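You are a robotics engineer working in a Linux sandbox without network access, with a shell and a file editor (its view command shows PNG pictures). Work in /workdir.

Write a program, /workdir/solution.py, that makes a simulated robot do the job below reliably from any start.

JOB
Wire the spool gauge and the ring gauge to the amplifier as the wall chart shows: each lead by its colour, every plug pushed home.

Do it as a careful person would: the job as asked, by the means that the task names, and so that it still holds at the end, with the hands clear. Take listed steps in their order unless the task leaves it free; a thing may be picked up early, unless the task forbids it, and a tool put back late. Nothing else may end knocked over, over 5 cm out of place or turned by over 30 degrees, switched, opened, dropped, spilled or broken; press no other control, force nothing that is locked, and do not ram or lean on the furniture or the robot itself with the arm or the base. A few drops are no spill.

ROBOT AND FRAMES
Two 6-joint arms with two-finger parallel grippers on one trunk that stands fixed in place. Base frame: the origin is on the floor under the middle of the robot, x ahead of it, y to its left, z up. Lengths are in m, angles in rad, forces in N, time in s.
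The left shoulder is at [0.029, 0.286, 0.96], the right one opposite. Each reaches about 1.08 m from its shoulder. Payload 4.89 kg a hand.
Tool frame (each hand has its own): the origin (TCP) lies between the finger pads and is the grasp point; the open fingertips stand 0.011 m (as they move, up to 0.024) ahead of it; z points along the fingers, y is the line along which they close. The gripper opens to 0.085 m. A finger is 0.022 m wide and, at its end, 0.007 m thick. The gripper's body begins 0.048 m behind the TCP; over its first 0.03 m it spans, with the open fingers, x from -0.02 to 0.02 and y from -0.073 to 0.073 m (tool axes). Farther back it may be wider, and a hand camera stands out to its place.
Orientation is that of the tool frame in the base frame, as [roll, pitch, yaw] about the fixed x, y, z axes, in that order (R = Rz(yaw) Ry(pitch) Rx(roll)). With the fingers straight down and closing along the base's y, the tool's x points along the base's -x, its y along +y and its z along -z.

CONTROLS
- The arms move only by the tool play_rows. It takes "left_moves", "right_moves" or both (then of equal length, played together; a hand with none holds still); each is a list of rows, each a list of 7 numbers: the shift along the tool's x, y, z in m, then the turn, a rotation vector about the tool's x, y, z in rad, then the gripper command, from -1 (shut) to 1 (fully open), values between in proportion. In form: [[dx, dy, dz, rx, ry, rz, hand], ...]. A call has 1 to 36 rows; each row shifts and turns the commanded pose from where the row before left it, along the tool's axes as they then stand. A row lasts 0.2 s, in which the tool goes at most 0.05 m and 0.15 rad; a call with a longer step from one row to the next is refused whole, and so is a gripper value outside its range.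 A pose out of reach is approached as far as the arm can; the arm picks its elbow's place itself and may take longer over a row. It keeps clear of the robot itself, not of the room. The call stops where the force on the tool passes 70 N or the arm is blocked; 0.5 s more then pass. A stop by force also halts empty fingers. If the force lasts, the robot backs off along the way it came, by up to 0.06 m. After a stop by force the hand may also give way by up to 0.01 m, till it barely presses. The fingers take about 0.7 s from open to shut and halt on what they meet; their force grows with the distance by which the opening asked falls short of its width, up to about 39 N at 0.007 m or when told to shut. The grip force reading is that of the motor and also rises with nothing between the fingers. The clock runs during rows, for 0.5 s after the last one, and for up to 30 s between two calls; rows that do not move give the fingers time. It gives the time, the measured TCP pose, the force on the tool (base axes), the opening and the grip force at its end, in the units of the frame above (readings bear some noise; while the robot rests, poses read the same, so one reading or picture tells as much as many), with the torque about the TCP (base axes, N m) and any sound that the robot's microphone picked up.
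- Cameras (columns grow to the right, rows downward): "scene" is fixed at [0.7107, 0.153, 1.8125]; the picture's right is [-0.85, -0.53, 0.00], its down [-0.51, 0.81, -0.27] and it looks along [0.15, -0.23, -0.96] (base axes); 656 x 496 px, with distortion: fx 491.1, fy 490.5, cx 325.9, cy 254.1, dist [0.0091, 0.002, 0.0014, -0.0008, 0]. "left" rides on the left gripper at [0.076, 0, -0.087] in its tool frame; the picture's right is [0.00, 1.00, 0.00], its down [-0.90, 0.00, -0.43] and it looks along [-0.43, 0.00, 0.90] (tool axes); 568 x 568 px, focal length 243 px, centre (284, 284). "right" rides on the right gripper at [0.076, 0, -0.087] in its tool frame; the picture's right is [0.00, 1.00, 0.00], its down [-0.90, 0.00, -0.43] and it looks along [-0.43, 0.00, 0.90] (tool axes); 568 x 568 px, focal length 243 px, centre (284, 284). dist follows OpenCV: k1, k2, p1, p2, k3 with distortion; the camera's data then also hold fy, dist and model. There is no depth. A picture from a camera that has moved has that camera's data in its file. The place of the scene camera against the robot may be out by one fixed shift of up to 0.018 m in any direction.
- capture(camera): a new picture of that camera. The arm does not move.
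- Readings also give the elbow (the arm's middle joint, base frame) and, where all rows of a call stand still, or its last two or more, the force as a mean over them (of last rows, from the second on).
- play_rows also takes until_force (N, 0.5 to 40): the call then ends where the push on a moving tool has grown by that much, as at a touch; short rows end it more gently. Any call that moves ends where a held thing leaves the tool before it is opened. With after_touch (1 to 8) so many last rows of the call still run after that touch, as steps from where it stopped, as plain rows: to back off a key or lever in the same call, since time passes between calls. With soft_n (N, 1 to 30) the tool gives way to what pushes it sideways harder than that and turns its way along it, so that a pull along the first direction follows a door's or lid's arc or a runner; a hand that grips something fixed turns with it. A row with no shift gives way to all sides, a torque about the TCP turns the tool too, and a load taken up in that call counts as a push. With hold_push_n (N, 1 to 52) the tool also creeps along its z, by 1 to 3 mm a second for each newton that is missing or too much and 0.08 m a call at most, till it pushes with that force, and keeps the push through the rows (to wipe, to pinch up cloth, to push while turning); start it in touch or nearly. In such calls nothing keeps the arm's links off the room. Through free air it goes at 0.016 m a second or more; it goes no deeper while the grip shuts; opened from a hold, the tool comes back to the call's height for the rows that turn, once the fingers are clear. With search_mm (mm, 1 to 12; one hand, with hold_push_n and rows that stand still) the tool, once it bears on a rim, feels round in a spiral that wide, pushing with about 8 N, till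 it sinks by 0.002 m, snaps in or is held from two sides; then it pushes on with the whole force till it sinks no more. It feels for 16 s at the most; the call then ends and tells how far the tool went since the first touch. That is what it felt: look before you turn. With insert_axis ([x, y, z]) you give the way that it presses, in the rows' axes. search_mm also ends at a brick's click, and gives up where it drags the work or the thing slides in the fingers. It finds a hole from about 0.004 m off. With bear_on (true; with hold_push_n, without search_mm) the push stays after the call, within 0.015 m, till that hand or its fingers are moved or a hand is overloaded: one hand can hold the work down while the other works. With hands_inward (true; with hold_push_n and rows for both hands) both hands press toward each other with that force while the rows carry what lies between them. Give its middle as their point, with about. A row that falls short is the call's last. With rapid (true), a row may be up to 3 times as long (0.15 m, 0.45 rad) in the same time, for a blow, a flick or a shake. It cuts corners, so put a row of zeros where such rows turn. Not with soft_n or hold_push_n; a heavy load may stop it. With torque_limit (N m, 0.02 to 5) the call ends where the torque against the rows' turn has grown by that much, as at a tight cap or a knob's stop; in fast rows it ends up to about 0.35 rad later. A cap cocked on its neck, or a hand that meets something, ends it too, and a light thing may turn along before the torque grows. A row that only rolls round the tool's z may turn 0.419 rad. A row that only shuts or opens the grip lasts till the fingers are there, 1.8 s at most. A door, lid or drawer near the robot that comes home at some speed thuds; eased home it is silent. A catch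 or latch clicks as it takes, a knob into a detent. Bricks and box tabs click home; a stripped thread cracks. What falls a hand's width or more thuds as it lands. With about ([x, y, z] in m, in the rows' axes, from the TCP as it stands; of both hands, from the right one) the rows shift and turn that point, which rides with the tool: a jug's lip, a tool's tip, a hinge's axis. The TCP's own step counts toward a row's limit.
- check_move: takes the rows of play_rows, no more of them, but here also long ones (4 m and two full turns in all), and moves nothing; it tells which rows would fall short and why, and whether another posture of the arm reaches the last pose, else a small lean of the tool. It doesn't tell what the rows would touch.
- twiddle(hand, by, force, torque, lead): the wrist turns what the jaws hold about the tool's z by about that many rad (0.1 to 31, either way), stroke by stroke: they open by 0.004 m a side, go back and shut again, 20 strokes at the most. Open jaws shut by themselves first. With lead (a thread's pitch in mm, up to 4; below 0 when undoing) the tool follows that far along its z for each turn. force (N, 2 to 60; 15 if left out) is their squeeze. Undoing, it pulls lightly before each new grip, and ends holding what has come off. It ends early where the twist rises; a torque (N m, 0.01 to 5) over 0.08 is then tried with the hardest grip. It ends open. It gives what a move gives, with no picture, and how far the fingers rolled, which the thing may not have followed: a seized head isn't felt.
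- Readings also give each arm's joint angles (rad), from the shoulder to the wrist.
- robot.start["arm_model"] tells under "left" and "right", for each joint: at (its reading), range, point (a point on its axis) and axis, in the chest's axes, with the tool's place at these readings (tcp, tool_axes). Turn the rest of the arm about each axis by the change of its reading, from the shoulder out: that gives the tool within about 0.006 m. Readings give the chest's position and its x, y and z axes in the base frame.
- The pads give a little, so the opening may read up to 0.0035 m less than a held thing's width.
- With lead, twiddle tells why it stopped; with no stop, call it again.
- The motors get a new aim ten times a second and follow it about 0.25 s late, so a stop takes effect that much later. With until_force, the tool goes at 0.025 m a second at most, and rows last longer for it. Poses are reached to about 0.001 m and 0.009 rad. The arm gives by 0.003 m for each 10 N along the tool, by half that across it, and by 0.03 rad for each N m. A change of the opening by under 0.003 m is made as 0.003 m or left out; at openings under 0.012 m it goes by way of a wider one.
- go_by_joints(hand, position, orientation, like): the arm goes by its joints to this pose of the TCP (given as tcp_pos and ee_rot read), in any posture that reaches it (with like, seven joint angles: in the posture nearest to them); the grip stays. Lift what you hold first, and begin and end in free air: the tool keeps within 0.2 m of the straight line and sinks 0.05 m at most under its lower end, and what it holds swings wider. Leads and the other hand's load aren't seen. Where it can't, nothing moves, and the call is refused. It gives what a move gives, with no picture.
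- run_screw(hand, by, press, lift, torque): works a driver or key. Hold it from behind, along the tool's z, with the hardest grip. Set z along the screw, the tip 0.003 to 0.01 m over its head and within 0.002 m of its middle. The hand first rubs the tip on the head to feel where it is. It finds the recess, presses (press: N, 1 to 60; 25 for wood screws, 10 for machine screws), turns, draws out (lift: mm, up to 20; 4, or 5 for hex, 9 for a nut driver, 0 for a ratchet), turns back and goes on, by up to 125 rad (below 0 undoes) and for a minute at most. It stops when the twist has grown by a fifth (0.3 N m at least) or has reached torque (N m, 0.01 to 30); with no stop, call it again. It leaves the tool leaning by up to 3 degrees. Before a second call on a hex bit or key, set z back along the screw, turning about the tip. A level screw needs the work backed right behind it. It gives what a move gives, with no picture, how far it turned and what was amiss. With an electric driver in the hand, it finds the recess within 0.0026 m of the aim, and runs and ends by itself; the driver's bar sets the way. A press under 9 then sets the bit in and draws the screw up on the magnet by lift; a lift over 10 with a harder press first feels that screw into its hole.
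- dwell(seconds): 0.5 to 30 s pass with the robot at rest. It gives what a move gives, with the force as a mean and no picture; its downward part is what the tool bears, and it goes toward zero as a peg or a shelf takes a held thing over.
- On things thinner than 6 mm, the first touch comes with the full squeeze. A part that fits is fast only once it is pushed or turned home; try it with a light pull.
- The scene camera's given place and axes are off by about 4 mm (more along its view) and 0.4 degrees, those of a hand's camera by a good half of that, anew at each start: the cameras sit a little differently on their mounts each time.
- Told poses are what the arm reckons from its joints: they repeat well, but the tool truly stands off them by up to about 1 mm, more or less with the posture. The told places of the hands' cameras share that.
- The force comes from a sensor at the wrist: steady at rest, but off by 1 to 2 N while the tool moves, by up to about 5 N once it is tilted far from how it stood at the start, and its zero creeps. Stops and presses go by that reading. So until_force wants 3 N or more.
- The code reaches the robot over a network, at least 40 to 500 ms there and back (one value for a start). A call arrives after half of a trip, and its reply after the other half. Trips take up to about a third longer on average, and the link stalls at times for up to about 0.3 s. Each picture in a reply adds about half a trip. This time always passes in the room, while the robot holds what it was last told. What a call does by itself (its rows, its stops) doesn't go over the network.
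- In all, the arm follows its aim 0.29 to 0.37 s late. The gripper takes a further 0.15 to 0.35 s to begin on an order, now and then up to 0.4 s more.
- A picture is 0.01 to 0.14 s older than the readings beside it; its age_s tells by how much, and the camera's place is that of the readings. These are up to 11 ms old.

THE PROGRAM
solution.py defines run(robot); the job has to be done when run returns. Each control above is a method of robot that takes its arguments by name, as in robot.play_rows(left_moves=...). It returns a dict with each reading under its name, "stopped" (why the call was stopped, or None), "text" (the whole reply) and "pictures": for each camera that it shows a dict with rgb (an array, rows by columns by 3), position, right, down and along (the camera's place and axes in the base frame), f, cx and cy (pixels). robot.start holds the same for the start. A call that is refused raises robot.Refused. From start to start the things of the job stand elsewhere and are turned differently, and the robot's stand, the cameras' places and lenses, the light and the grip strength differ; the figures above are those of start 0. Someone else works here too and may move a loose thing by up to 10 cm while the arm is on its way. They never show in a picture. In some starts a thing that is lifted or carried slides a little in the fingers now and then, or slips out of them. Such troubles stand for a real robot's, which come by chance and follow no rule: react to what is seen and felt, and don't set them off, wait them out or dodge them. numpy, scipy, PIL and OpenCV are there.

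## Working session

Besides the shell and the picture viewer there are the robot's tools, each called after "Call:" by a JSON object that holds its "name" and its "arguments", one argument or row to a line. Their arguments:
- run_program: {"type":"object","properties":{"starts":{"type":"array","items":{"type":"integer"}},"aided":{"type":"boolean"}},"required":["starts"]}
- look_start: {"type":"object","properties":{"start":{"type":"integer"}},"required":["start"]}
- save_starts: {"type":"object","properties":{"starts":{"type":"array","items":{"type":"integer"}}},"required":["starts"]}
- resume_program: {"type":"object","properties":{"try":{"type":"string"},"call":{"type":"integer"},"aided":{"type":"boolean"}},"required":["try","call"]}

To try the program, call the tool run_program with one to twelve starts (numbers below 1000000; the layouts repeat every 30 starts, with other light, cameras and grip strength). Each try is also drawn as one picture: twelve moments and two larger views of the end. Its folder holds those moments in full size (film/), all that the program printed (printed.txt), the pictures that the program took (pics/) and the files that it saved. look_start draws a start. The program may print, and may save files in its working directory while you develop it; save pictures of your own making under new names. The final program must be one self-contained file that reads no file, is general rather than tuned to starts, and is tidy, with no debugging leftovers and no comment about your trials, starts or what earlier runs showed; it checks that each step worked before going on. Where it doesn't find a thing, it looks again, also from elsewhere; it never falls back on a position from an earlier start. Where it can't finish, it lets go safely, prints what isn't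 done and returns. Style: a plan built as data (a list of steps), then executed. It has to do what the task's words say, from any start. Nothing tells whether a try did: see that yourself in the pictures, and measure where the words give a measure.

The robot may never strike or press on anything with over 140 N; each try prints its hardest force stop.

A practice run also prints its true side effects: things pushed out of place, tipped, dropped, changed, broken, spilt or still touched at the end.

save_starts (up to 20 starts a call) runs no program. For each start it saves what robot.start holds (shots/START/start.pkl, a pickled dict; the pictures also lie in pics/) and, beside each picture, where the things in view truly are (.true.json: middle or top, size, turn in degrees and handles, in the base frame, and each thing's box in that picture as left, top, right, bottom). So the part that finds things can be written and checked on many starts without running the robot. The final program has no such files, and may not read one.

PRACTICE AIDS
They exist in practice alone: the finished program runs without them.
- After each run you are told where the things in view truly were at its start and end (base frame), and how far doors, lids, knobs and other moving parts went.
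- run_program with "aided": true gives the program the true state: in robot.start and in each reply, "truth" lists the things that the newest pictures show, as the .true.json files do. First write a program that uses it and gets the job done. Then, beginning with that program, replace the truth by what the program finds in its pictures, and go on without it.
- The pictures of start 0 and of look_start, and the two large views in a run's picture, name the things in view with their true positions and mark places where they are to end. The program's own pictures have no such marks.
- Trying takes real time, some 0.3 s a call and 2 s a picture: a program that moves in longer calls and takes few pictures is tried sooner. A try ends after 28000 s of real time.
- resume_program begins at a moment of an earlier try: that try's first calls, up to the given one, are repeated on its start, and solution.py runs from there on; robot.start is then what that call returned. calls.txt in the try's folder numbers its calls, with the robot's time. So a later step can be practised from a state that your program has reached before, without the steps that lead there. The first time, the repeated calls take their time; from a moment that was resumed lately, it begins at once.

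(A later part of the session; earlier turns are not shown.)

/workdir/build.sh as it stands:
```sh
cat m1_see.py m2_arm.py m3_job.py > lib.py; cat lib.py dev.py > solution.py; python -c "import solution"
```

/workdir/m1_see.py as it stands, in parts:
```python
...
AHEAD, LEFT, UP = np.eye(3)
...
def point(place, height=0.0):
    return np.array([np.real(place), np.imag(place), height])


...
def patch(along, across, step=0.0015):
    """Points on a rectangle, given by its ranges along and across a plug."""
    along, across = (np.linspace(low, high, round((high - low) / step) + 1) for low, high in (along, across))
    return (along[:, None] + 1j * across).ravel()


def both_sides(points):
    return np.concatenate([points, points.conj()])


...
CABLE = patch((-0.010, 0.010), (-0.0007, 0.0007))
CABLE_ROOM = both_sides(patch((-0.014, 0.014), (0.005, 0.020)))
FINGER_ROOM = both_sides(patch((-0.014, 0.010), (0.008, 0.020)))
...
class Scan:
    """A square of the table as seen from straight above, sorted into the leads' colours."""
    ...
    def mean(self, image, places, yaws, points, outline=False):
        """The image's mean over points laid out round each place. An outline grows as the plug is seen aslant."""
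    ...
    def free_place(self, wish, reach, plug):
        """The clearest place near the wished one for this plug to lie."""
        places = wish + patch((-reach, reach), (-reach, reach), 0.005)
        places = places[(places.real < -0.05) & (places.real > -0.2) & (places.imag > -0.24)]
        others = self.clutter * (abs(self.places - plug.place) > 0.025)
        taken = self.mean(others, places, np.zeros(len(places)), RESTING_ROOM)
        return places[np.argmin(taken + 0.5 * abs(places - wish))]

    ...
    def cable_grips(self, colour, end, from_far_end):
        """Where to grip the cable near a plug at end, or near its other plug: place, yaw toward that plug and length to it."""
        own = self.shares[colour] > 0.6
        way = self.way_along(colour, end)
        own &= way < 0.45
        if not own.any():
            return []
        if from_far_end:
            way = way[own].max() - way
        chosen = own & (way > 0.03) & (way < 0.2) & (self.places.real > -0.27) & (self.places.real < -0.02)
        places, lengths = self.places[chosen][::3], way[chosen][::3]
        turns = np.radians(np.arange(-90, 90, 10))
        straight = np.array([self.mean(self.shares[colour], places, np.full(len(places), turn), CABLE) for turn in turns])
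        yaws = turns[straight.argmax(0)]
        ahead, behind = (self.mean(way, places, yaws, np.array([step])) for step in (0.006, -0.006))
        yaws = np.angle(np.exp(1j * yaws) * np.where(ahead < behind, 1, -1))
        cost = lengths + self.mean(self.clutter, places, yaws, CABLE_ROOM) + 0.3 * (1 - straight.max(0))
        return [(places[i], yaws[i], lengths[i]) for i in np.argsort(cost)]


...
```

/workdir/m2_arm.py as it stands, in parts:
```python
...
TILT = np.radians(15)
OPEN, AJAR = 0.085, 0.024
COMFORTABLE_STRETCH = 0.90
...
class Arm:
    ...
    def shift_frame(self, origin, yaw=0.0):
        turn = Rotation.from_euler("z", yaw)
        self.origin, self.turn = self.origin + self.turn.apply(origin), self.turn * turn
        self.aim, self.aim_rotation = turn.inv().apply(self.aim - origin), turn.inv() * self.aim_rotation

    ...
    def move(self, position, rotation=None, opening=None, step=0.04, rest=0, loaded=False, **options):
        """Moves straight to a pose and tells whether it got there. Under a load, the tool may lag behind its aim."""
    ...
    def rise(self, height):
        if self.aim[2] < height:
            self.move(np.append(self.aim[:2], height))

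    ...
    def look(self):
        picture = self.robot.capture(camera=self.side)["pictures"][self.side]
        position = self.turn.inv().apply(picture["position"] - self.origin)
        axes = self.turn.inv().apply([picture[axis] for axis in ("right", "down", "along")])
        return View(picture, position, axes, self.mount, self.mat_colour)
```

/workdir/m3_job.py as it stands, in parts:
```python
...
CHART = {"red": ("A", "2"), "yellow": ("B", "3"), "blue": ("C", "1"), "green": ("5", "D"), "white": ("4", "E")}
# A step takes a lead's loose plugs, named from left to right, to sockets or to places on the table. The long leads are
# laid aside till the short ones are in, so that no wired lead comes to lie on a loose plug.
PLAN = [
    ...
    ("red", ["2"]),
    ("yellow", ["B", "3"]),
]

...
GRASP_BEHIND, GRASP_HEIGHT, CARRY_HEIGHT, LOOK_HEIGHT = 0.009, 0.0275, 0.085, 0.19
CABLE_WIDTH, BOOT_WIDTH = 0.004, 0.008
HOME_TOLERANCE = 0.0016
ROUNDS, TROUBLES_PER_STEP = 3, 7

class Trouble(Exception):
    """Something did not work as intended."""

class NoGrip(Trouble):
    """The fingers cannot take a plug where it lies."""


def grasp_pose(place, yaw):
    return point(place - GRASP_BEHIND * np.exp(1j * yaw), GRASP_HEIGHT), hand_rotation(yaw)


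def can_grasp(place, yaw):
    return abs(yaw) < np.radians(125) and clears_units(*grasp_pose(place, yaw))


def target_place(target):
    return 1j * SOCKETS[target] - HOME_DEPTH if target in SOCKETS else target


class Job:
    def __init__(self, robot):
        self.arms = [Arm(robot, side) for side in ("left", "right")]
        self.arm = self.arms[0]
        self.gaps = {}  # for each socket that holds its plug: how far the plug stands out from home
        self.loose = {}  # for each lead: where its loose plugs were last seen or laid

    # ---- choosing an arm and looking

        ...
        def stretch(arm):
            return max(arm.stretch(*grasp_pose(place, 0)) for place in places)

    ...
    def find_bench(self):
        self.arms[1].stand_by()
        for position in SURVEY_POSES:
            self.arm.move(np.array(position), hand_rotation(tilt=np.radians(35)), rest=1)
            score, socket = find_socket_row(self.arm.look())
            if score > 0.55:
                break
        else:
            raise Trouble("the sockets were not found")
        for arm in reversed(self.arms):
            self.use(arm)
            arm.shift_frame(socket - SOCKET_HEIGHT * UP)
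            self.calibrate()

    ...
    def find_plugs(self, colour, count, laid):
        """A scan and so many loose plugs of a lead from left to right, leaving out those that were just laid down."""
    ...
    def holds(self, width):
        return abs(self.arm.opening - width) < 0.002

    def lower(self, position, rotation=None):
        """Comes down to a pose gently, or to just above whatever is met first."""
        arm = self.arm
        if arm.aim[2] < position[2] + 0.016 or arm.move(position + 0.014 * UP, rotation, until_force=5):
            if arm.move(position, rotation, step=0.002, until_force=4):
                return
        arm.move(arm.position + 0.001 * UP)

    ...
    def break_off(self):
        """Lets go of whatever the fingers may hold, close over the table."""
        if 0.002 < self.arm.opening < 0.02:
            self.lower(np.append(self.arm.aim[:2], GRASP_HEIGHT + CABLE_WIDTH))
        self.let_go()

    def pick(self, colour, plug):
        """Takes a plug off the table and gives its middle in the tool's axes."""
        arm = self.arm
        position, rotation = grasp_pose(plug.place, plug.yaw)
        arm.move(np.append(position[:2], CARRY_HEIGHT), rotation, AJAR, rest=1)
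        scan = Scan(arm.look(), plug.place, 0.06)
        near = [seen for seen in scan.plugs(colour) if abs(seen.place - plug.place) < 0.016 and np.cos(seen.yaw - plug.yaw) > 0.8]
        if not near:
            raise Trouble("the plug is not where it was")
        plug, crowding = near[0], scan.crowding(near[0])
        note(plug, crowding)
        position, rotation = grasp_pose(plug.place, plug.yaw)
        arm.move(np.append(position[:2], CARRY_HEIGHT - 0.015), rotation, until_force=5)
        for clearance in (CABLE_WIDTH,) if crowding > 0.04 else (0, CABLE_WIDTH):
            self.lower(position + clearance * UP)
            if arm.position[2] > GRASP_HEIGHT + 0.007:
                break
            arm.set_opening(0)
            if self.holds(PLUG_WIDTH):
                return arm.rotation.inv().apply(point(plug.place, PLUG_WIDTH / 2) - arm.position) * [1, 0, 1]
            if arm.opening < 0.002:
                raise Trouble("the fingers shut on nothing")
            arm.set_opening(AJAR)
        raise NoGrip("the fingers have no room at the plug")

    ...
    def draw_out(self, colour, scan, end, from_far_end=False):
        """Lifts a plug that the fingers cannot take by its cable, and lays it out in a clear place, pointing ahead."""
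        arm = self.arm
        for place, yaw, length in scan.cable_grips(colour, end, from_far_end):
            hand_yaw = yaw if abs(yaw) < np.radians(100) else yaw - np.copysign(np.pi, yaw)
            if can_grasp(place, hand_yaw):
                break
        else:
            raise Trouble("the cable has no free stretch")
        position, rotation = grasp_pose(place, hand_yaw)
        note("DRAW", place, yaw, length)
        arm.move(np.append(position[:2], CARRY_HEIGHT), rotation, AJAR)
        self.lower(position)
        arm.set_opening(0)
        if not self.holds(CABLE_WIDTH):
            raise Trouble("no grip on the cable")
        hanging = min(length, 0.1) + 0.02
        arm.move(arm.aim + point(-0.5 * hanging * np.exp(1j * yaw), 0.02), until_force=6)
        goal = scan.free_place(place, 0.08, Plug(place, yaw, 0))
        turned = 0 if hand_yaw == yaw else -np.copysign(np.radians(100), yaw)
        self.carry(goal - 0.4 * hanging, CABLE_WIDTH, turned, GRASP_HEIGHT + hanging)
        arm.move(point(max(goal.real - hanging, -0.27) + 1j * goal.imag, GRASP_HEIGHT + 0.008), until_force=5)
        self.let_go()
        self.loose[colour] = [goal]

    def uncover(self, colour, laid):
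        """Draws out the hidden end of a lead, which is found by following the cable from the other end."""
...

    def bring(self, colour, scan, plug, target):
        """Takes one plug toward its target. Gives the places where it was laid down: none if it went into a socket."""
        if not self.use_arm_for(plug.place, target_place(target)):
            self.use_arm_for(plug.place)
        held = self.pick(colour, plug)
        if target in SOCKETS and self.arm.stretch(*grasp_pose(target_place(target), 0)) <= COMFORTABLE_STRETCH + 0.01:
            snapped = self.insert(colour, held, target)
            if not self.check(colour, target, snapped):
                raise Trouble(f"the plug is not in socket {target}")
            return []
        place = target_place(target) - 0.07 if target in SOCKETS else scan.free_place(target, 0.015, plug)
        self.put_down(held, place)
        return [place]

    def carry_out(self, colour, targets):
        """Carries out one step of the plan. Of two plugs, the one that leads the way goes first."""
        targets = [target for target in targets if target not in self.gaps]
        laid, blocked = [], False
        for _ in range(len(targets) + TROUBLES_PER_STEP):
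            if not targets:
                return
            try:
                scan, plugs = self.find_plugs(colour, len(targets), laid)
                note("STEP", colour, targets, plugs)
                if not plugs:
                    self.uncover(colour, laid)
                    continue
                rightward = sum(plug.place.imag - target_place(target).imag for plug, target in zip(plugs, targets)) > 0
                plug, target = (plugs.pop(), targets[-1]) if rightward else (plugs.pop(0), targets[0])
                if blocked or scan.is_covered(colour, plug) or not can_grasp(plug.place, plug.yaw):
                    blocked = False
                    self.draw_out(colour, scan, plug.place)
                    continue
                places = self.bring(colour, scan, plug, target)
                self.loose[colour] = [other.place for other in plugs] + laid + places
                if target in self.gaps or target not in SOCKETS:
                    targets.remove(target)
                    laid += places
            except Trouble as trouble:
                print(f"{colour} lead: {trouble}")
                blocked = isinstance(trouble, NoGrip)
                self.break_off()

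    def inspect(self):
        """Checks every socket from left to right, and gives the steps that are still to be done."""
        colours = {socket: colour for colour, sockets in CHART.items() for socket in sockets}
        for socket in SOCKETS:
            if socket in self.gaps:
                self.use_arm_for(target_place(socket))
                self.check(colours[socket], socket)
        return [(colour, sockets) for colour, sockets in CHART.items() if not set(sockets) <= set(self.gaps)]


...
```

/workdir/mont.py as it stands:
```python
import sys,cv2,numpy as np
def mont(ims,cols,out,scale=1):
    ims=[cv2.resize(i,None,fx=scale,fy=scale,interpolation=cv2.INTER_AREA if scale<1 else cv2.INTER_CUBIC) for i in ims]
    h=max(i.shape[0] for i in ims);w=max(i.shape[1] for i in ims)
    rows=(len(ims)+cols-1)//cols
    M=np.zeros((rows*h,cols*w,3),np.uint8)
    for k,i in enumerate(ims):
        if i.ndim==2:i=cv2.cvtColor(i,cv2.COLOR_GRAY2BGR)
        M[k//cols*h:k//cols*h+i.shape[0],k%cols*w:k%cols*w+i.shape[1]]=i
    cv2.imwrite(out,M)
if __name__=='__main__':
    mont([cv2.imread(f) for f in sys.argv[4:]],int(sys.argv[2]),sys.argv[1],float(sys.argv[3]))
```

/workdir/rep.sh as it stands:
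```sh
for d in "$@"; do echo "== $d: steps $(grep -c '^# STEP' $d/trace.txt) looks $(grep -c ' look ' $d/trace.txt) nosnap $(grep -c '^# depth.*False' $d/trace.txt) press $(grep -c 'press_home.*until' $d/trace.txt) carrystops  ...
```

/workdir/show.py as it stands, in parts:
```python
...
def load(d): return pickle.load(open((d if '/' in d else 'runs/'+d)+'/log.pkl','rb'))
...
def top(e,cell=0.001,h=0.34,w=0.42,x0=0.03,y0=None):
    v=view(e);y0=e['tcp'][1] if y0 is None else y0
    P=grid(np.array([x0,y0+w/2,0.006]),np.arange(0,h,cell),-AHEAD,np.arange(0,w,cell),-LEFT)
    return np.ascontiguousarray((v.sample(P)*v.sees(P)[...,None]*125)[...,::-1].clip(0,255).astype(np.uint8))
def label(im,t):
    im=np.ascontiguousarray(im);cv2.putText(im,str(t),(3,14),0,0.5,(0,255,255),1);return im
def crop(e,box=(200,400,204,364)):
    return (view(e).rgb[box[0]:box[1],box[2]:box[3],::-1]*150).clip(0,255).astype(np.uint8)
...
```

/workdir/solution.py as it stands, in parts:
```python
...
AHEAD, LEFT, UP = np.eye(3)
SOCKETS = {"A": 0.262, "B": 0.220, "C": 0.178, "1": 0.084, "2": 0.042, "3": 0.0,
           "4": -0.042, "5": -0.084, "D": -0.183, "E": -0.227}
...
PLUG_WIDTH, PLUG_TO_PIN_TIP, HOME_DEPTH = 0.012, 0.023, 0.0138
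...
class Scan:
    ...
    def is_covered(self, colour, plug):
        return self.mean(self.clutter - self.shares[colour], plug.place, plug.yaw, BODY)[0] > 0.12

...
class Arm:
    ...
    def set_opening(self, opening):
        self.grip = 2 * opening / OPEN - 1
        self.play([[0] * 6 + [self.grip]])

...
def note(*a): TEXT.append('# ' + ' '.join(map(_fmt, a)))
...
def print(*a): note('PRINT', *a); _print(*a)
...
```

```bash
cd /workdir && python - <<'E'
s=open('m3_job.py').read()
def rep(a,b):
    global s
    assert s.count(a)==1,(s.count(a),a)
    s=s.replace(a,b)
rep('''    ("yellow", ["B", "3"]),
''','''    ("yellow", ["B", -0.06 + 0.131j]),
    ("yellow", ["3"]),
''')
rep('''# laid aside till the short ones are in, so that no wired lead comes to lie on a loose plug.''',
'''# laid aside till the short ones are in, and cross them in two stages, so that no loose plug gets under a wired lead.''')
rep('''class NoGrip(Trouble):
    """The fingers cannot take a plug where it lies."""


''','')
rep('''        self.loose = {}  # for each lead: where its loose plugs were last seen or laid
''','''        self.loose = {}  # for each lead: where its loose plugs were last seen or laid
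        self.bad_grips = []  # places where a cable could not be gripped
''')
rep('''    def pick(self, colour, plug):
        """Takes a plug off the table and gives its middle in the tool's axes."""''','''    def pick(self, colour, plug, seen_twice):
        """Takes a plug off the table and gives its middle in the tool's axes.

        A plug that is propped up on a cable does not show its shape from close by; it is taken where it was seen from above.
        """''')
rep('''        if not near:
            raise Trouble("the plug is not where it was")
        plug, crowding = near[0], scan.crowding(near[0])
        note(plug, crowding)
''','''        if not near and not (seen_twice and plug.score > 0.62):
            raise Trouble("the plug is not where it was")
        plug = near[0] if near else plug
        note(plug, scan.crowding(plug), len(near))
''')
rep('if crowding > 0.04 else','if scan.crowding(plug) > 0.04 else')
rep('raise NoGrip(','raise Trouble(')
rep('''            if can_grasp(place, hand_yaw):
                break''','''            if can_grasp(place, hand_yaw) and all(abs(place - bad) > 0.015 for bad in self.bad_grips):
                break''')
rep('''            raise Trouble("no grip on the cable")''','''            self.bad_grips.append(place)
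            raise Trouble("no grip on the cable")''')
rep('def bring(self, colour, scan, plug, target):','def bring(self, colour, scan, plug, target, seen_twice):')
rep('held = self.pick(colour, plug)','held = self.pick(colour, plug, seen_twice)')
a=s.index('    def carry_out('); b=s.index('    def inspect(')
s=s[:a]+'''    def carry_out(self, colour, targets):
        """Carries out one step of the plan. Of two plugs, the one that leads the way goes first.

        A free plug is picked up and a covered one is drawn out by its cable; every third attempt takes the other way.
        """
        targets = [target for target in targets if target not in self.gaps]
        laid, attempt = [], 0
        while targets and attempt < ATTEMPTS_PER_PLUG:
            attempt += 1
            try:
                scan, plugs = self.find_plugs(colour, len(targets), laid)
                note("STEP", colour, targets, plugs)
                if not plugs:
                    self.uncover(colour, laid)
                    continue
                rightward = sum(plug.place.imag - target_place(target).imag for plug, target in zip(plugs, targets)) > 0
                plug, target = (plugs.pop(), targets[-1]) if rightward else (plugs.pop(0), targets[0])
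                if scan.is_covered(colour, plug) != (attempt % 3 == 0) or not can_grasp(plug.place, plug.yaw):
                    self.draw_out(colour, scan, plug.place)
                    continue
                places = self.bring(colour, scan, plug, target, seen_twice=attempt > 1)
                self.loose[colour] = [other.place for other in plugs] + laid + places
                if target in self.gaps or target not in SOCKETS:
                    targets.remove(target)
                    laid, attempt = laid + places, 0
            except Trouble as trouble:
                print(f"{colour} lead: {trouble}")
                self.break_off()

'''+s[b:]
rep('ROUNDS, TROUBLES_PER_STEP = 3, 7','ROUNDS, ATTEMPTS_PER_PLUG = 3, 8')
open('m3_job.py','w').write(s)
E
cat > x_drop.py <<'E'

# experiment: each second carry of a plug drops it somewhere on its way
_rng, _carry, _count = np.random.default_rng(), Job.carry, [0]
def carry(self, place, width, yaw=0.0, height=CARRY_HEIGHT):
    arm = self.arm
    if width == PLUG_WIDTH:
        _count[0] += 1
        if _count[0] % 3 == 0 and _count[0] < 28:
            part = min(_rng.uniform(0, 1.3), 1)
            here = complex(*arm.aim[:2]); turn = np.arctan2(*arm.aim_rotation.apply(LEFT)[[0, 1]] * [-1, 1])
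            _carry(self, here + part * (place - here), width, turn * (1 - part))
            note('DROP', part, complex(*arm.aim[:2]))
            arm.set_opening(0.02); arm.set_opening(0)
            raise Trouble('it slipped out of the fingers')
    return _carry(self, place, width, yaw, height)
Job.carry = carry
E
sh build.sh && cat x_drop.py >> solution.py; sed -i 's/DRAW|PRINT/DROP|DRAW|PRINT/' rep.sh
```

```text
(no output)
```

Call:
{"name": "run_program", "arguments": {
  "starts": [67,65,42,21],
  "aided": true
}}

```text
start 67: the program ran to its end; ended at 1274 s after 657 calls; force stops 0; side effects: none; picture: runs/016_start67/film.png
truly, at the start (base frame, m): yellow lead middle [0.641, 0.336, 0.743]; yellow plug middle [0.731, 0.401, 0.746], turned 113.0 degrees; yellow plug middle [0.75, 0.357, 0.746], turned 113.0 degrees; red lead middle [0.56, 0.233, 0.743]; red plug middle [0.672, 0.224, 0.746], turned 73.0 degrees; red plug middle [0.657, 0.178, 0.746], turned 73.0 degrees; blue lead middle [0.648, 0.135, 0.743]; blue plug middle [0.749, 0.191, 0.746], turned 97.0 degrees; blue plug middle [0.754, 0.143, 0.746], turned 97.0 degrees; white lead middle [0.617, 0.031, 0.743]; white plug middle [0.72, 0.073, 0.746], turned 100.0 degrees; white plug middle [0.728, 0.026, 0.746], turned 100.0 degrees; green lead middle [0.575, -0.089, 0.743]; green plug middle [0.685, -0.072, 0.746], turned 86.0 degrees; green plug middle [0.682, -0.12, 0.746], turned 86.0 degrees; brass end stop middle [0.67, -0.225, 0.758], turned -90.0 degrees
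truly, at the end (base frame, m): yellow lead middle [0.69, 0.212, 0.762]; yellow plug middle [0.786, 0.325, 0.772], turned 91.0 degrees; yellow plug middle [0.787, 0.105, 0.772], turned 90.0 degrees; red lead middle [0.691, 0.263, 0.758]; red plug middle [0.787, 0.367, 0.772], turned 91.0 degrees; red plug middle [0.787, 0.147, 0.772], turned 90.0 degrees; blue lead middle [0.68, 0.225, 0.754]; blue plug middle [0.787, 0.283, 0.772], turned 90.0 degrees; blue plug middle [0.787, 0.189, 0.772], turned 90.0 degrees; white lead middle [0.686, -0.027, 0.759]; white plug middle [0.787, 0.063, 0.772], turned 91.0 degrees; white plug middle [0.787, -0.122, 0.773], turned 90.0 degrees; green lead middle [0.679, -0.026, 0.755]; green plug middle [0.787, 0.021, 0.772], turned 90.0 degrees; green plug middle [0.787, -0.078, 0.772], turned 89.0 degrees; test shaft middle [0.615, -0.405, 0.765], turned 180.0 degrees
red lead: it slipped out of the fingers
blue lead: it slipped out of the fingers
white lead: it slipped out of the fingers
green lead: it slipped out of the fingers
white lead: it slipped out of the fingers
white lead: it slipped out of the fingers
white lead: the pin did not go in
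white lead: it slipped out of the fingers
yellow lead: it slipped out of the fingers
yellow lead: it slipped out of the fingers
yellow lead: the fingers have no room at the plug
yellow lead: the lead is caught
yellow lead: the fingers have no room at the plug
yellow lead: the fingers have no room at the plug
yellow lead: the lead is caught
yellow lead: the fingers have no room at the plug
yellow lead: the plug is not where it was
yellow lead: the lead is caught
yellow lead: the lead is caught
yellow lead: the lead is caught
All ten plugs are home.

start 65: the program ran to its end; ended at 1419 s after 787 calls; force stops 0; side effects: none; picture: runs/016_start65/film.png
truly, at the start (base frame, m): yellow lead middle [0.644, 0.171, 0.744]; yellow plug middle [0.749, 0.208, 0.746], turned 98.0 degrees; yellow plug middle [0.755, 0.16, 0.746], turned 98.0 degrees; red lead middle [0.655, 0.097, 0.744]; red plug middle [0.763, 0.091, 0.746], turned 73.0 degrees; red plug middle [0.756, 0.044, 0.746], turned 73.0 degrees; blue lead middle [0.645, -0.054, 0.744]; blue plug middle [0.75, -0.017, 0.746], turned 99.0 degrees; blue plug middle [0.757, -0.063, 0.746], turned 94.0 degrees; white lead middle [0.643, -0.116, 0.744]; white plug middle [0.755, -0.12, 0.746], turned 75.0 degrees; white plug middle [0.743, -0.167, 0.746], turned 76.0 degrees; green lead middle [0.687, -0.307, 0.743]; green plug middle [0.789, -0.261, 0.746], turned 102.0 degrees; green plug middle [0.799, -0.308, 0.746], turned 102.0 degrees; brass end stop middle [0.72, -0.375, 0.758], turned -90.0 degrees
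truly, at the end (base frame, m): yellow lead middle [0.729, 0.073, 0.757]; yellow plug middle [0.837, -0.045, 0.772], turned 88.0 degrees; yellow plug middle [0.784, 0.207, 0.75], turned -47.0 degrees; red lead middle [0.73, 0.092, 0.757]; red plug middle [0.816, 0.181, 0.746], turned 77.0 degrees; red plug middle [0.837, -0.003, 0.772], turned 89.0 degrees; blue lead middle [0.754, 0.033, 0.76]; blue plug middle [0.837, 0.133, 0.772], turned 91.0 degrees; blue plug middle [0.837, 0.039, 0.772], turned 91.0 degrees; white lead middle [0.76, -0.139, 0.762]; white plug middle [0.836, -0.087, 0.772], turned 89.0 degrees; white plug middle [0.836, -0.272, 0.773], turned 90.0 degrees; green lead middle [0.73, -0.177, 0.754]; green plug middle [0.837, -0.129, 0.772], turned 90.0 degrees; green plug middle [0.837, -0.228, 0.772], turned 90.0 degrees; vee block middle [0.68, -0.43, 0.758], turned -90.0 degrees
red lead: it slipped out of the fingers
blue lead: it slipped out of the fingers
white lead: it slipped out of the fingers
green lead: it slipped out of the fingers
white lead: it slipped out of the fingers
white lead: it slipped out of the fingers
yellow lead: it slipped out of the fingers
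yellow lead: the fingers have no room at the plug
yellow lead: the lead is caught
yellow lead: the fingers have no room at the plug
yellow lead: the lead is caught
yellow lead: the plug is not where it was
yellow lead: no grip on the cable
yellow lead: the lead is caught
yellow lead: the fingers have no room at the plug
yellow lead: the fingers have no room at the plug
yellow lead: the lead is caught
yellow lead: the fingers have no room at the plug
yellow lead: the fingers have no room at the plug
yellow lead: the lead is caught
yellow lead: the lead is caught
yellow lead: the lead is caught
yellow lead: the lead is caught
yellow lead: the lead is caught
yellow lead: the lead is caught
yellow lead: the lead is caught
yellow lead: the lead is caught
yellow lead: the lead is caught
yellow lead: the lead is caught
Not done: no plug is home in socket A, B.

start 42: the program ran to its end; ended at 1002 s after 523 calls; force stops 0; side effects: none; picture: runs/016_start42/film.png
truly, at the start (base frame, m): yellow lead middle [0.586, 0.208, 0.743]; yellow plug middle [0.691, 0.247, 0.746], turned 98.0 degrees; yellow plug middle [0.697, 0.2, 0.746], turned 98.0 degrees; red lead middle [0.619, 0.087, 0.744]; red plug middle [0.721, 0.137, 0.746], turned 104.0 degrees; red plug middle [0.729, 0.091, 0.747], turned 107.0 degrees; blue lead middle [0.662, 0.038, 0.744]; blue plug middle [0.777, 0.04, 0.746], turned 82.0 degrees; blue plug middle [0.762, -0.006, 0.746], turned 80.0 degrees; white lead middle [0.626, -0.029, 0.744]; white plug middle [0.73, -0.048, 0.746], turned 65.0 degrees; white plug middle [0.721, -0.096, 0.746], turned 67.0 degrees; green lead middle [0.676, -0.125, 0.743]; green plug middle [0.79, -0.119, 0.746], turned 76.0 degrees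; green plug middle [0.778, -0.166, 0.746], turned 76.0 degrees; brass end stop middle [0.72, -0.325, 0.758], turned -90.0 degrees
truly, at the end (base frame, m): yellow lead middle [0.742, 0.116, 0.758]; yellow plug middle [0.837, 0.225, 0.772], turned 90.0 degrees; yellow plug middle [0.837, 0.005, 0.772], turned 90.0 degrees; red lead middle [0.741, 0.157, 0.755]; red plug middle [0.837, 0.267, 0.772], turned 91.0 degrees; red plug middle [0.837, 0.047, 0.772], turned 89.0 degrees; blue lead middle [0.755, 0.085, 0.757]; blue plug middle [0.837, 0.183, 0.772], turned 91.0 degrees; blue plug middle [0.837, 0.089, 0.772], turned 91.0 degrees; white lead middle [0.756, -0.089, 0.759]; white plug middle [0.836, -0.036, 0.772], turned 88.0 degrees; white plug middle [0.836, -0.221, 0.772], turned 87.0 degrees; green lead middle [0.73, -0.133, 0.754]; green plug middle [0.837, -0.079, 0.772], turned 90.0 degrees; green plug middle [0.837, -0.178, 0.772], turned 90.0 degrees; vee block middle [0.68, -0.38, 0.758], turned -90.0 degrees
red lead: it slipped out of the fingers
blue lead: it slipped out of the fingers
white lead: it slipped out of the fingers
green lead: it slipped out of the fingers
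white lead: it slipped out of the fingers
white lead: it slipped out of the fingers
yellow lead: it slipped out of the fingers
yellow lead: it slipped out of the fingers
yellow lead: the pin did not go in
yellow lead: it slipped out of the fingers
All ten plugs are home.

start 21: the program ran to its end; ended at 879 s after 564 calls; force stops 0; side effects: none; picture: runs/016_start21/film.png
truly, at the start (base frame, m): yellow lead middle [0.618, 0.259, 0.743]; yellow plug middle [0.73, 0.256, 0.746], turned 76.0 degrees; yellow plug middle [0.718, 0.209, 0.746], turned 76.0 degrees; red lead middle [0.589, 0.09, 0.743]; red plug middle [0.696, 0.123, 0.746], turned 93.0 degrees; red plug middle [0.7, 0.073, 0.747], turned 95.0 degrees; blue lead middle [0.689, 0.063, 0.743]; blue plug middle [0.789, 0.112, 0.746], turned 104.0 degrees; blue plug middle [0.801, 0.065, 0.746], turned 104.0 degrees; white lead middle [0.622, -0.111, 0.743]; white plug middle [0.713, -0.046, 0.746], turned 113.0 degrees; white plug middle [0.732, -0.091, 0.746], turned 113.0 degrees; green lead middle [0.652, -0.288, 0.743]; green plug middle [0.742, -0.221, 0.746], turned 114.0 degrees; green plug middle [0.761, -0.265, 0.746], turned 114.0 degrees; vee block middle [0.68, -0.38, 0.758], turned -90.0 degrees
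truly, at the end (base frame, m): yellow lead middle [0.74, 0.115, 0.758]; yellow plug middle [0.837, 0.225, 0.772], turned 91.0 degrees; yellow plug middle [0.837, 0.005, 0.772], turned 90.0 degrees; red lead middle [0.741, 0.16, 0.76]; red plug middle [0.837, 0.267, 0.772], turned 91.0 degrees; red plug middle [0.836, 0.047, 0.772], turned 90.0 degrees; blue lead middle [0.729, 0.139, 0.754]; blue plug middle [0.837, 0.183, 0.772], turned 90.0 degrees; blue plug middle [0.837, 0.089, 0.772], turned 90.0 degrees; white lead middle [0.735, -0.128, 0.759]; white plug middle [0.837, -0.037, 0.772], turned 90.0 degrees; white plug middle [0.837, -0.222, 0.772], turned 90.0 degrees; green lead middle [0.729, -0.126, 0.755]; green plug middle [0.837, -0.079, 0.772], turned 90.0 degrees; green plug middle [0.837, -0.178, 0.772], turned 90.0 degrees; vee block middle [0.68, -0.38, 0.758], turned -90.0 degrees
red lead: it slipped out of the fingers
blue lead: it slipped out of the fingers
white lead: it slipped out of the fingers
green lead: it slipped out of the fingers
white lead: it slipped out of the fingers
white lead: it slipped out of the fingers
yellow lead: it slipped out of the fingers
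yellow lead: it slipped out of the fingers
yellow lead: the fingers have no room at the plug
yellow lead: the lead is caught
yellow lead: the fingers have no room at the plug
yellow lead: the fingers have no room at the plug
All ten plugs are home.
```

```bash
cd /workdir && for s in 21 67 65; do echo == $s; awk '/STEP yellow \[B/{f=1} f' runs/016_start$s/trace.txt | grep -E "^# (STEP|DRAW|DROP|PRINT|P\()|look .* overview" | sed -E 's/^[0-9]+ look /L/; s/ overview//; s/# //; s/yellow //; s/PRINT lead: //; s/the fingers have //' | head -48 | tr '\n' '|'; echo; done
```

```text
== 21
STEP [B (-60,131)] [P(-71,409,12d,0.86) P(-69,355,3d,0.87)]|P(-69,355,3d,0.87) 0.0001 1|DROP 1 (-69,131)|it slipped out of the fingers|L72|L73|L74|L75|STEP [B (-60,131)] [P(-79,379,57d,0.86) P(-50,126,-33d,0.83)]|P(-50,126,-32d,0.88) 0.0002 1|L77|STEP [B] [P(-83,358,56d,0.88)]|P(-82,360,57d,0.87) 0.0001 1|L81|STEP [3] [P(-62,119,-26d,0.89)]|P(-62,119,-26d,0.86) 0.0004 1|DROP 0.9516 (-52,6)|it slipped out of the fingers|L83|L84|STEP [3] [P(-36,19,-43d,0.85)]|P(-35,18,-43d,0.86) 0.1346 1|no room at the plug|L86|STEP [3] [P(-36,20,-43d,0.87)]|DRAW (-75,55) -0.5236 0.0370|the lead is caught|L87|STEP [3] [P(-30,33,-31d,0.88)]|P(-31,31,-30d,0.64) 0.0539 1|no room at the plug|L89|STEP [3] [P(-31,33,-33d,0.91)]|P(-31,32,-34d,0.77) 0.0209 1|no room at the plug|L91|STEP [3] [P(-31,33,-33d,0.90)]|DRAW (-65,54) -0.5236 0.0310|L92|STEP [3] [P(-94,9,-48d,0.91)]|P(-94,8,-49d,0.87) 0.0002 1|L107|STEP red [2] [P(-77,39,-24d,0.87)]|P(-75,38,-23d,0.82) 0.0560 1|PRINT All ten plugs are home.|
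== 67
STEP [B (-60,131)] [P(-68,410,20d,0.88) P(-69,356,10d,0.89)]|P(-68,356,10d,0.87) 0.0000 1|DROP 0.1532 (-76,320)|it slipped out of the fingers|L77|STEP [B (-60,131)] [P(-69,410,17d,0.88) P(-59,320,-1d,0.86)]|P(-57,321,1d,0.86) 0.0000 1|L79|STEP [B] [P(-78,375,57d,0.91)]|P(-77,377,58d,0.83) 0.0000 1|L83|STEP [3] [P(-57,133,-19d,0.84)]|P(-56,132,-20d,0.80) 0.0001 1|DROP 0.9466 (-52,7)|it slipped out of the fingers|L85|L86|STEP [3] [P(-35,18,-42d,0.83)]|P(-34,16,-41d,0.82) 0.1177 1|no room at the plug|L88|STEP [3] [P(-35,18,-42d,0.84)]|DRAW (-79,57) -0.5236 0.0420|the lead is caught|L89|STEP [3] [P(-29,29,-37d,0.81)]|P(-31,29,-36d,0.65) 0.0447 1|no room at the plug|L91|STEP [3] [P(-30,29,-38d,0.82)]|P(-33,29,-35d,0.62) 0.0423 1|no room at the plug|L93|STEP [3] [P(-30,29,-38d,0.81)]|DRAW (-62,53) -0.5236 0.0300|the lead is caught|L94|STEP [3] [P(-29,37,-36d,0.80)]|P(-28,34,-34d,0.63) 0.0022 1|no room at the plug|L96|STEP [3] [P(-30,37,-36d,0.60)]|the plug is not where it was|L108|STEP [3] [P(-31,38,-33d,0.60)]|DRAW (-62,60) -0.5236 0.0350|the lead is caught|L109|
== 65
STEP [B (-60,131)] [P(-85,393,54d,0.90) P(-61,351,58d,0.89)]|P(-60,351,58d,0.88) 0.0004 1|DROP 0.7338 (-68,188)|it slipped out of the fingers|L73|STEP [B (-60,131)] [P(-102,353,57d,0.91) P(-43,265,51d,0.81)]|P(-37,275,32d,0.59) 0.0081 1|no room at the plug|L75|STEP [B (-60,131)] [P(-102,354,58d,0.89) P(-43,267,43d,0.72)]|DRAW (-95,233) 0.3491 0.0530|the lead is caught|L76|STEP [B (-60,131)] [P(-102,352,56d,0.90) P(-38,258,40d,0.60)]|P(-33,266,26d,0.60) 0.1408 1|no room at the plug|L78|STEP [B (-60,131)] [P(-103,353,57d,0.89) P(-37,259,37d,0.60)]|DRAW (-84,232) 0.3491 0.0440|the lead is caught|L79|STEP [B (-60,131)] [P(-102,352,56d,0.89) P(-35,250,32d,0.53)]|the plug is not where it was|L81|L82|L83|L84|L85|STEP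 [B (-60,131)] [P(-102,352,56d,0.91) P(-37,249,42d,0.58)]|DRAW (-86,219) 0.1745 0.0470|no grip on the cable|L86|STEP [B (-60,131)] [P(-107,344,58d,0.89) P(-37,250,33d,0.73)]|DRAW (-74,229) 0.3491 0.0340|the lead is caught|L87|STEP [3] [P(-107,344,58d,0.91)]|P(-107,345,58d,0.89) 0.0001 1|L101|STEP [B] [P(-53,267,77d,0.89)]|P(-54,268,77d,0.79) 0.0145 1|no room at the plug|L103|STEP [B] [P(-55,266,78d,0.93)]|P(-55,268,78d,0.79) 0.0268 1|no room at the plug|L105|STEP [B] [P(-55,266,78d,0.92)]|
```

```bash
cd /workdir && grep -A9 -m1 "DRAW (-75,55)" runs/016_start21/trace.txt | sed -E 's/stopped in row.*got/STOP/' | cut -c1-90; grep -A9 -m1 "DRAW (-95,233)" runs/016_start65/trace.txt | sed -E 's/stopped in row.*got/STOP/' | cut -c1-90; python - <<'E'
from show import *
A=load('016_start21');B=load('016_start65')
ims=[label(top(A[k],cell=0.0007,h=0.22,w=0.24,y0=0.05),k) for k in (84,87,92)]+[label(top(B[k],cell=0.0007,h=0.22,w=0.24,y0=0.24),k) for k in (73,76,101)]
mont(ims,3,'tmp/a.png',1)
E
```

```text
# DRAW (-75,55) -0.5236 0.0370
433 l t708 draw_out [-82.9  59.7  84.7] F[-1.2  0.  -0.8] o23.9   
434 l t710 lower [-82.5  59.5  41.4] F[-1.4  0.8 -0.8] o23.9 until_=5  
435 l t712 lower [-82.4  59.5  28.1] F[-1.4  0.7 -0.4] o23.9 until_=4  
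436 l t714 draw_out [-82.5  59.5  28. ] F[-1.8  0.7 -0.4] o2.8   
437 l t715 draw_out [-84.7  61.8  31.1] F[ 2.6 -0.5 -0.5] o2.8 until_=6 STOP 
438 l t717 carry [-83.6  62.2  50.1] F[ 3.5 -1.2 -2.6] o2.8 until_=6 STOP 
439 l t718 carry [-82.8  61.7  56. ] F[ 6.4 -1.6 -5.4] o2.8 until_=8 STOP 
440 l t720 carry [-82.3  61.1  59.1] F[ 7.1 -1.9 -6.9] o2.8 until_=10 STOP 
# PRINT yellow lead: the lead is caught
# DRAW (-95,233) 0.3491 0.0530
408 l t762 draw_out [-103.4  230.    84.7] F[-0.2  0.6  0.2] o24.1   
409 l t765 lower [-103.2  230.6   41.6] F[0.1 0.5 0. ] o24.1 until_=5  
410 l t767 lower [-104.   229.5   27.3] F[-0.1  0.9  0.1] o24.1 until_=4  
411 l t769 draw_out [-104.   229.5   27.3] F[-0.5  0.7  0.1] o3.2   
412 l t770 draw_out [-108.2  229.3   30.8] F[2.6 2.1 0.5] o3.2 until_=6 STOP 
413 l t773 carry [-106.9  229.6   66.4] F[ 3.7  2.4 -2.1] o3.2 until_=6 STOP 
414 l t775 carry [-106.5  230.9   75.4] F[ 7.1  3.6 -3.4] o3.6 until_=8 STOP 
415 l t776 carry [-104.8  232.2   81. ] F[ 6.2  3.  -4.1] o3.6 until_=10 STOP 
# PRINT yellow lead: the lead is caught
```

View /workdir/tmp/a.png

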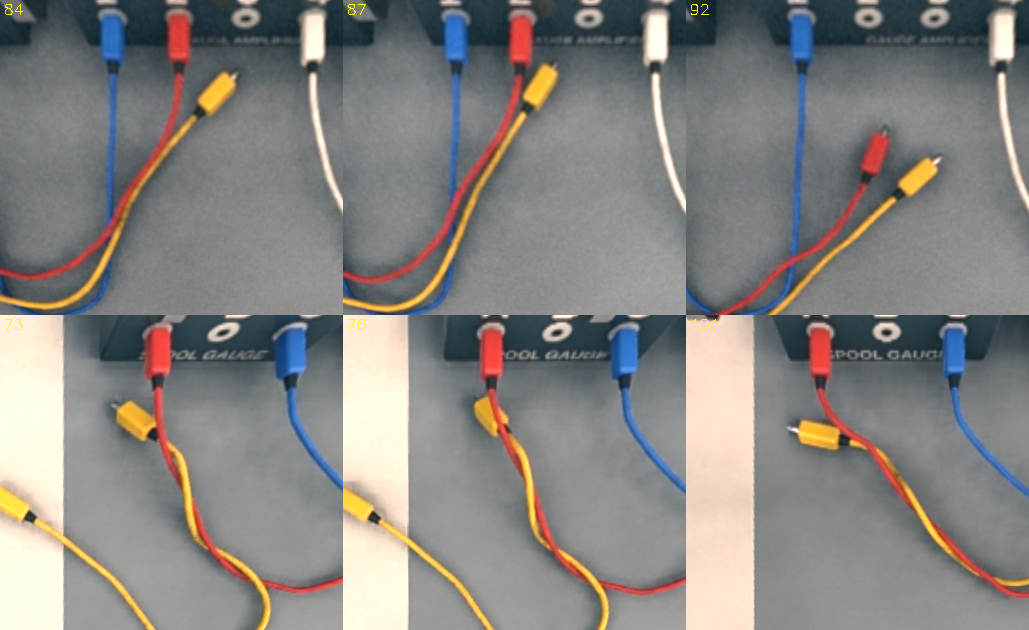

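```bash
cd /workdir && python - <<'E'
def edit(name,pairs):
    s=open(name).read()
    for a,b in pairs:
        assert s.count(a)==1,(s.count(a),a)
        s=s.replace(a,b)
    open(name,'w').write(s)
edit('m1_see.py',[('CABLE_ROOM = both_sides(patch((-0.014, 0.014), (0.005, 0.020)))','CABLE_ROOM = patch((-0.018, 0.012), (-0.015, 0.015))'),
('cost = lengths + self.mean(self.clutter, places, yaws, CABLE_ROOM)','cost = lengths + 2 * self.mean(self.clutter, places, yaws, CABLE_ROOM)'),
])
edit('m2_arm.py',[('OPEN, AJAR = 0.085, 0.024','OPEN, AJAR, NARROW = 0.085, 0.024, 0.018')])
s=open('m3_job.py').read()
a=s.index('    def pick('); b=s.index('    def carry(')
s=s[:a]+'''    def look_closely(self, colour, plug, seen_twice):
        """Where a plug lies as seen from just above it, and whether the fingers' room beside it is crowded.

        A plug that is propped up on a cable does not show its shape from there; then the overview has to be trusted.
        """
        position, rotation = grasp_pose(plug.place, plug.yaw)
        self.arm.move(np.append(position[:2], CARRY_HEIGHT), rotation, AJAR, rest=1)
        scan = Scan(self.arm.look(), plug.place, 0.06)
        for seen in scan.plugs(colour):
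            if abs(seen.place - plug.place) < 0.016 and np.cos(seen.yaw - plug.yaw) > 0.8:
                note(seen, scan.crowding(seen), 1)
                return (seen if seen.score > plug.score - 0.2 else plug), scan.crowding(seen) > 0.04
        if seen_twice and plug.score > 0.62:
            note(plug, 1, 0)
            return plug, True
        raise Trouble("the plug is not where it was")

    def grasp(self, plug, ahead, opening, crowded):
        """Shuts the fingers on a plug, so far ahead of the usual grasp. Gives its middle in the tool's axes, or None."""
        arm, place = self.arm, plug.place + ahead * np.exp(1j * plug.yaw)
        if not can_grasp(place, plug.yaw):
            return None
        position, rotation = grasp_pose(place, plug.yaw)
        arm.move(np.append(position[:2], CARRY_HEIGHT - 0.015), rotation, opening, until_force=5)
        for clearance in (CABLE_WIDTH,) if crowded else (0, CABLE_WIDTH):
            self.lower(position + clearance * UP)
            if arm.position[2] > GRASP_HEIGHT + 0.007:
                break
            arm.set_opening(0)
            if self.holds(PLUG_WIDTH):
                return arm.rotation.inv().apply(point(plug.place, PLUG_WIDTH / 2) - arm.position) * [1, 0, 1]
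            if arm.opening < 0.002:
                raise Trouble("the fingers shut on nothing")
            arm.set_opening(opening)
        arm.rise(CARRY_HEIGHT - 0.015)
        return None

    def pick(self, colour, plug, seen_twice):
        """Takes a plug off the table. Gives its middle in the tool's axes, and whether the grasp leaves its front free."""
        plug, crowded = self.look_closely(colour, plug, seen_twice)
        for ahead, opening in ((0, AJAR), (0.015, NARROW)):
            held = self.grasp(plug, ahead, opening, crowded and not ahead)
            if held is not None:
                note("NOSE" if ahead else "usual")
                return held, not ahead
        raise Trouble("the fingers have no room at the plug")

'''+s[b:]
open('m3_job.py','w').write(s)
edit('m3_job.py',[
('''        arm.move(np.append(position[:2], CARRY_HEIGHT), rotation, AJAR)
        self.lower(position)
        arm.set_opening(0)
        if not self.holds(CABLE_WIDTH):
            self.bad_grips.append(place)
            raise Trouble("no grip on the cable")
        hanging = min(length, 0.1) + 0.02
        arm.move(arm.aim + point(-0.5 * hanging * np.exp(1j * yaw), 0.02), until_force=6)
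''','''        arm.move(np.append(position[:2], CARRY_HEIGHT), rotation, NARROW)
        self.lower(position)
        arm.set_opening(0)
        hanging = min(length, 0.1) + 0.02
        back = arm.aim + point(-0.7 * hanging * np.exp(1j * yaw), 0.005)
        if not (self.holds(CABLE_WIDTH) and arm.move(back, until_force=4)):
            self.bad_grips.append(place)
            raise Trouble("the cable could not be drawn by itself")
'''),
('# places where a cable could not be gripped','# places where a grip on a cable did not serve'),
('''        held = self.pick(colour, plug, seen_twice)
        if target in SOCKETS and self.arm.stretch(*grasp_pose(target_place(target), 0)) <= COMFORTABLE_STRETCH + 0.01:
''','''        held, front_free = self.pick(colour, plug, seen_twice)
        in_reach = self.arm.stretch(*grasp_pose(target_place(target), 0)) <= COMFORTABLE_STRETCH + 0.01
        if target in SOCKETS and front_free and in_reach:
'''),
('''        place = target_place(target) - 0.07 if target in SOCKETS else scan.free_place(target, 0.015, plug)
''','''        place = scan.free_place(target_place(target) - 0.07 * (target in SOCKETS), 0.015, plug)
'''),
('ROUNDS, ATTEMPTS_PER_PLUG = 3, 8','ROUNDS, ATTEMPTS_PER_PLUG = 4, 7'),
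])
E
cat > mk_resume.py <<'E'
"""usage: mk_resume.py run look  -> solution.py that goes on from that run with its frames"""
import sys,os,pickle,numpy as np
d,k=sys.argv[1],int(sys.argv[2]); L=pickle.load(open('runs/%s/log.pkl'%d,'rb'))
fr={}
for side in('left','right'):
    es=[e for e in L if e['side']==side and e['tag'] not in('calibrate','find_bench')]
    e=es[0]; pairs=[(np.array(t['centre'])-e['origin'],t['local']) for x in es for t in x['truth']]
    yaw=np.median([np.angle(complex(*a[:2])/complex(*b[:2])) for a,b in pairs]) if pairs else 0.
    fr[side]=(e['origin'].tolist(),float(yaw),e['mount'].tolist(),e['mat'].tolist())
os.system('sh build.sh')
open('solution.py','a').write('''
_FR=%r
PLAN=[]
def _bench(self):
    for arm in self.arms:
        o,y,m,c=_FR[arm.side]; arm.shift_frame(np.array(o),y); arm.mount=np.array(m); arm.mat_colour=np.array(c)
    self.arm=min(self.arms,key=lambda a:a.position[2])
    self.gaps={s:0. for s in %r}
    self.loose={c:[-0.06+0.1j] for c in CHART}
    self.carry_out(*%s)
Job.find_bench=_bench
'''%(fr,sys.argv[3],sys.argv[4]))
print(L[k]['n'])
E
sed -i 's/DROP|DRAW|PRINT/NOSE|DROP|DRAW|PRINT/' rep.sh
python mk_resume.py 016_start21 83 ABC1245DE "('yellow',['3'])"; grep -nE "^ *(41[5-9]|42[0-2])\b" runs/016_start21/calls.txt | cut -c1-110
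```

```text
421
415:415 686.8 s play_rows
416:416 688.4 s play_rows
417:417 689.7 s play_rows
418:418 691.0 s play_rows
419:419 691.8 s play_rows
420:420 693.5 s play_rows
421:421 693.5 s capture
422:422 695.2 s play_rows
```

Call:
{"name": "resume_program", "arguments": {
  "try": "016_start21",
  "call": 420
}}

```text
start 21: the program ran to its end; ended at 958 s after 196 calls; force stops 0; side effects: none; picture: runs/017_start21/film.png
truly, at the start (base frame, m): yellow lead middle [0.618, 0.259, 0.743]; yellow plug middle [0.73, 0.256, 0.746], turned 76.0 degrees; yellow plug middle [0.718, 0.209, 0.746], turned 76.0 degrees; red lead middle [0.589, 0.09, 0.743]; red plug middle [0.696, 0.123, 0.746], turned 93.0 degrees; red plug middle [0.7, 0.073, 0.747], turned 95.0 degrees; blue lead middle [0.689, 0.063, 0.743]; blue plug middle [0.789, 0.112, 0.746], turned 104.0 degrees; blue plug middle [0.801, 0.065, 0.746], turned 104.0 degrees; white lead middle [0.622, -0.111, 0.743]; white plug middle [0.713, -0.046, 0.746], turned 113.0 degrees; white plug middle [0.732, -0.091, 0.746], turned 113.0 degrees; green lead middle [0.652, -0.288, 0.743]; green plug middle [0.742, -0.221, 0.746], turned 114.0 degrees; green plug middle [0.761, -0.265, 0.746], turned 114.0 degrees; vee block middle [0.68, -0.38, 0.758], turned -90.0 degrees
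truly, at the end (base frame, m): yellow lead middle [0.744, 0.101, 0.767]; yellow plug middle [0.837, 0.225, 0.772], turned 90.0 degrees; yellow plug middle [0.837, 0.005, 0.772], turned -56.0 degrees; red lead middle [0.754, 0.145, 0.762]; red plug middle [0.837, 0.267, 0.772], turned 91.0 degrees; red plug middle [0.836, 0.048, 0.772], turned 89.0 degrees; blue lead middle [0.729, 0.142, 0.754]; blue plug middle [0.837, 0.183, 0.772], turned 90.0 degrees; blue plug middle [0.837, 0.089, 0.772], turned 90.0 degrees; white lead middle [0.735, -0.128, 0.759]; white plug middle [0.837, -0.037, 0.772], turned 90.0 degrees; white plug middle [0.837, -0.222, 0.772], turned 90.0 degrees; green lead middle [0.729, -0.126, 0.755]; green plug middle [0.837, -0.079, 0.772], turned 90.0 degrees; green plug middle [0.837, -0.178, 0.772], turned 90.0 degrees; vee block middle [0.68, -0.38, 0.758], turned -90.0 degrees
yellow lead: the fingers have no room at the plug
yellow lead: the fingers have no room at the plug
yellow lead: the cable could not be drawn by itself
yellow lead: the fingers have no room at the plug
yellow lead: the fingers have no room at the plug
yellow lead: the cable could not be drawn by itself
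yellow lead: the fingers have no room at the plug
yellow lead: the fingers have no room at the plug
yellow lead: the fingers have no room at the plug
yellow lead: the cable could not be drawn by itself
All ten plugs are home.
```

```bash
cd /workdir && grep -vE "gap_at|GAP|let_go|overview|look_closely" runs/017_start21/trace.txt | sed -E 's/stopped in row.*got/STOP/; s/ t[0-9]+ / /; s/until_=//' | cut -c1-80 | head -24; grep -E "^# (STEP|DRAW|NOSE|usual|ERR|depth)" runs/017_start21/trace.txt | tr '\n' '|'; python - <<'E'
from show import *
A=load('017_start21')
idx=[k for k,e in enumerate(A) if e['tag']=='overview']
g=[k for k,e in enumerate(A) if e['tag']=='gap_at' and abs(e['tcp'][1])<0.005]
ims=[label(top(A[k],cell=0.0007,h=0.2,w=0.2,y0=0.05),k) for k in (idx[1],idx[4],idx[7],idx[-1])]+[label(cv2.resize(crop(A[g[-1]],(180,380,184,384)),(286,286)),g[-1])]
mont(ims,5,'tmp/a.png',1)
E
```

```text
# STEP yellow [3] [P(-35,19,-44d,0.86)]
# P(-35,18,-43d,0.86) 0.1340 1
5 l grasp [-41.6  23.5  70. ] F[-1.1  0.9 -0.3] o24.4 5  
6 l lower [-42.2  23.2  59. ] F[-3.2 -0.1 -0.1] o23.9 5 STOP 
7 l lower [-41.7  23.2  60.1] F[-1.3  0.5 -0.9] o24.4   
8 l grasp [-42.   23.5  70.7] F[-0.9  0.6 -0.7] o24.4   
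# PRINT yellow lead: the fingers have no room at the plug
# STEP yellow [3] [P(-35,20,-42d,0.88)]
# P(-35,18,-45d,0.86) 0.1116 1
15 l grasp [-41.1  23.8  69.9] F[-1.   0.9 -0.4] o23.9 5  
16 l lower [-41.   23.9  59.9] F[-1.4  0.2  1.1] o23.7 5 STOP 
17 l lower [-41.1  24.   60. ] F[-1.   0.6 -0.1] o23.7   
18 l grasp [-41.2  24.   69.2] F[-1.2  0.8 -0.9] o23.9   
# PRINT yellow lead: the fingers have no room at the plug
# STEP yellow [3] [P(-35,19,-43d,0.89)]
# DRAW (-80,59) -0.5236 0.0420
23 l draw_out [-88.   62.9  85.4] F[-1.3  0.7 -0.5] o17.6   
24 l lower [-87.5  63.2  41.5] F[-1.3  0.5 -0.7] o17.6 5  
25 l lower [-87.6  63.3  27.1] F[-1.   0.5 -0.4] o17.6 4  
26 l draw_out [-87.6  63.4  27.1] F[-1.5  0.7 -0.7] o3.2   
27 l draw_out [-89.5  64.5  27.8] F[ 1.1 -0.5 -0.2] o3.2 4 STOP 
# PRINT yellow lead: the cable could not be drawn by itself
28 l lower [-89.8  64.5  30.9] F[ 1.6  0.  -0.9] o3.2 4  
# STEP yellow [3] [P(-33,27,-36d,0.87)]
# STEP yellow [3] [P(-35,19,-44d,0.86)]|# STEP yellow [3] [P(-35,20,-42d,0.88)]|# STEP yellow [3] [P(-35,19,-43d,0.89)]|# DRAW (-80,59) -0.5236 0.0420|# STEP yellow [3] [P(-33,27,-36d,0.87)]|# STEP yellow [3] [P(-33,27,-36d,0.89)]|# STEP yellow [3] [P(-33,27,-36d,0.86)]|# DRAW (-66,51) -0.5236 0.0300|# STEP yellow [3] [P(-32,32,-33d,0.89)]|# STEP yellow [3] [P(-33,32,-33d,0.89)]|# STEP yellow [3] [P(-33,32,-33d,0.87)]|# STEP yellow [3] [P(-32,32,-32d,0.88)]|# DRAW (-95,69) 2.4435 0.0830|# STEP yellow [3] [P(-19,-18,-51d,0.87)]|# DRAW (-116,67) -0.5236 0.0990|# STEP yellow [3] [P(-185,49,-95d,0.95)]|# usual|# ERR [-1.2851 1.4120]|# depth 0.0113 True|
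```

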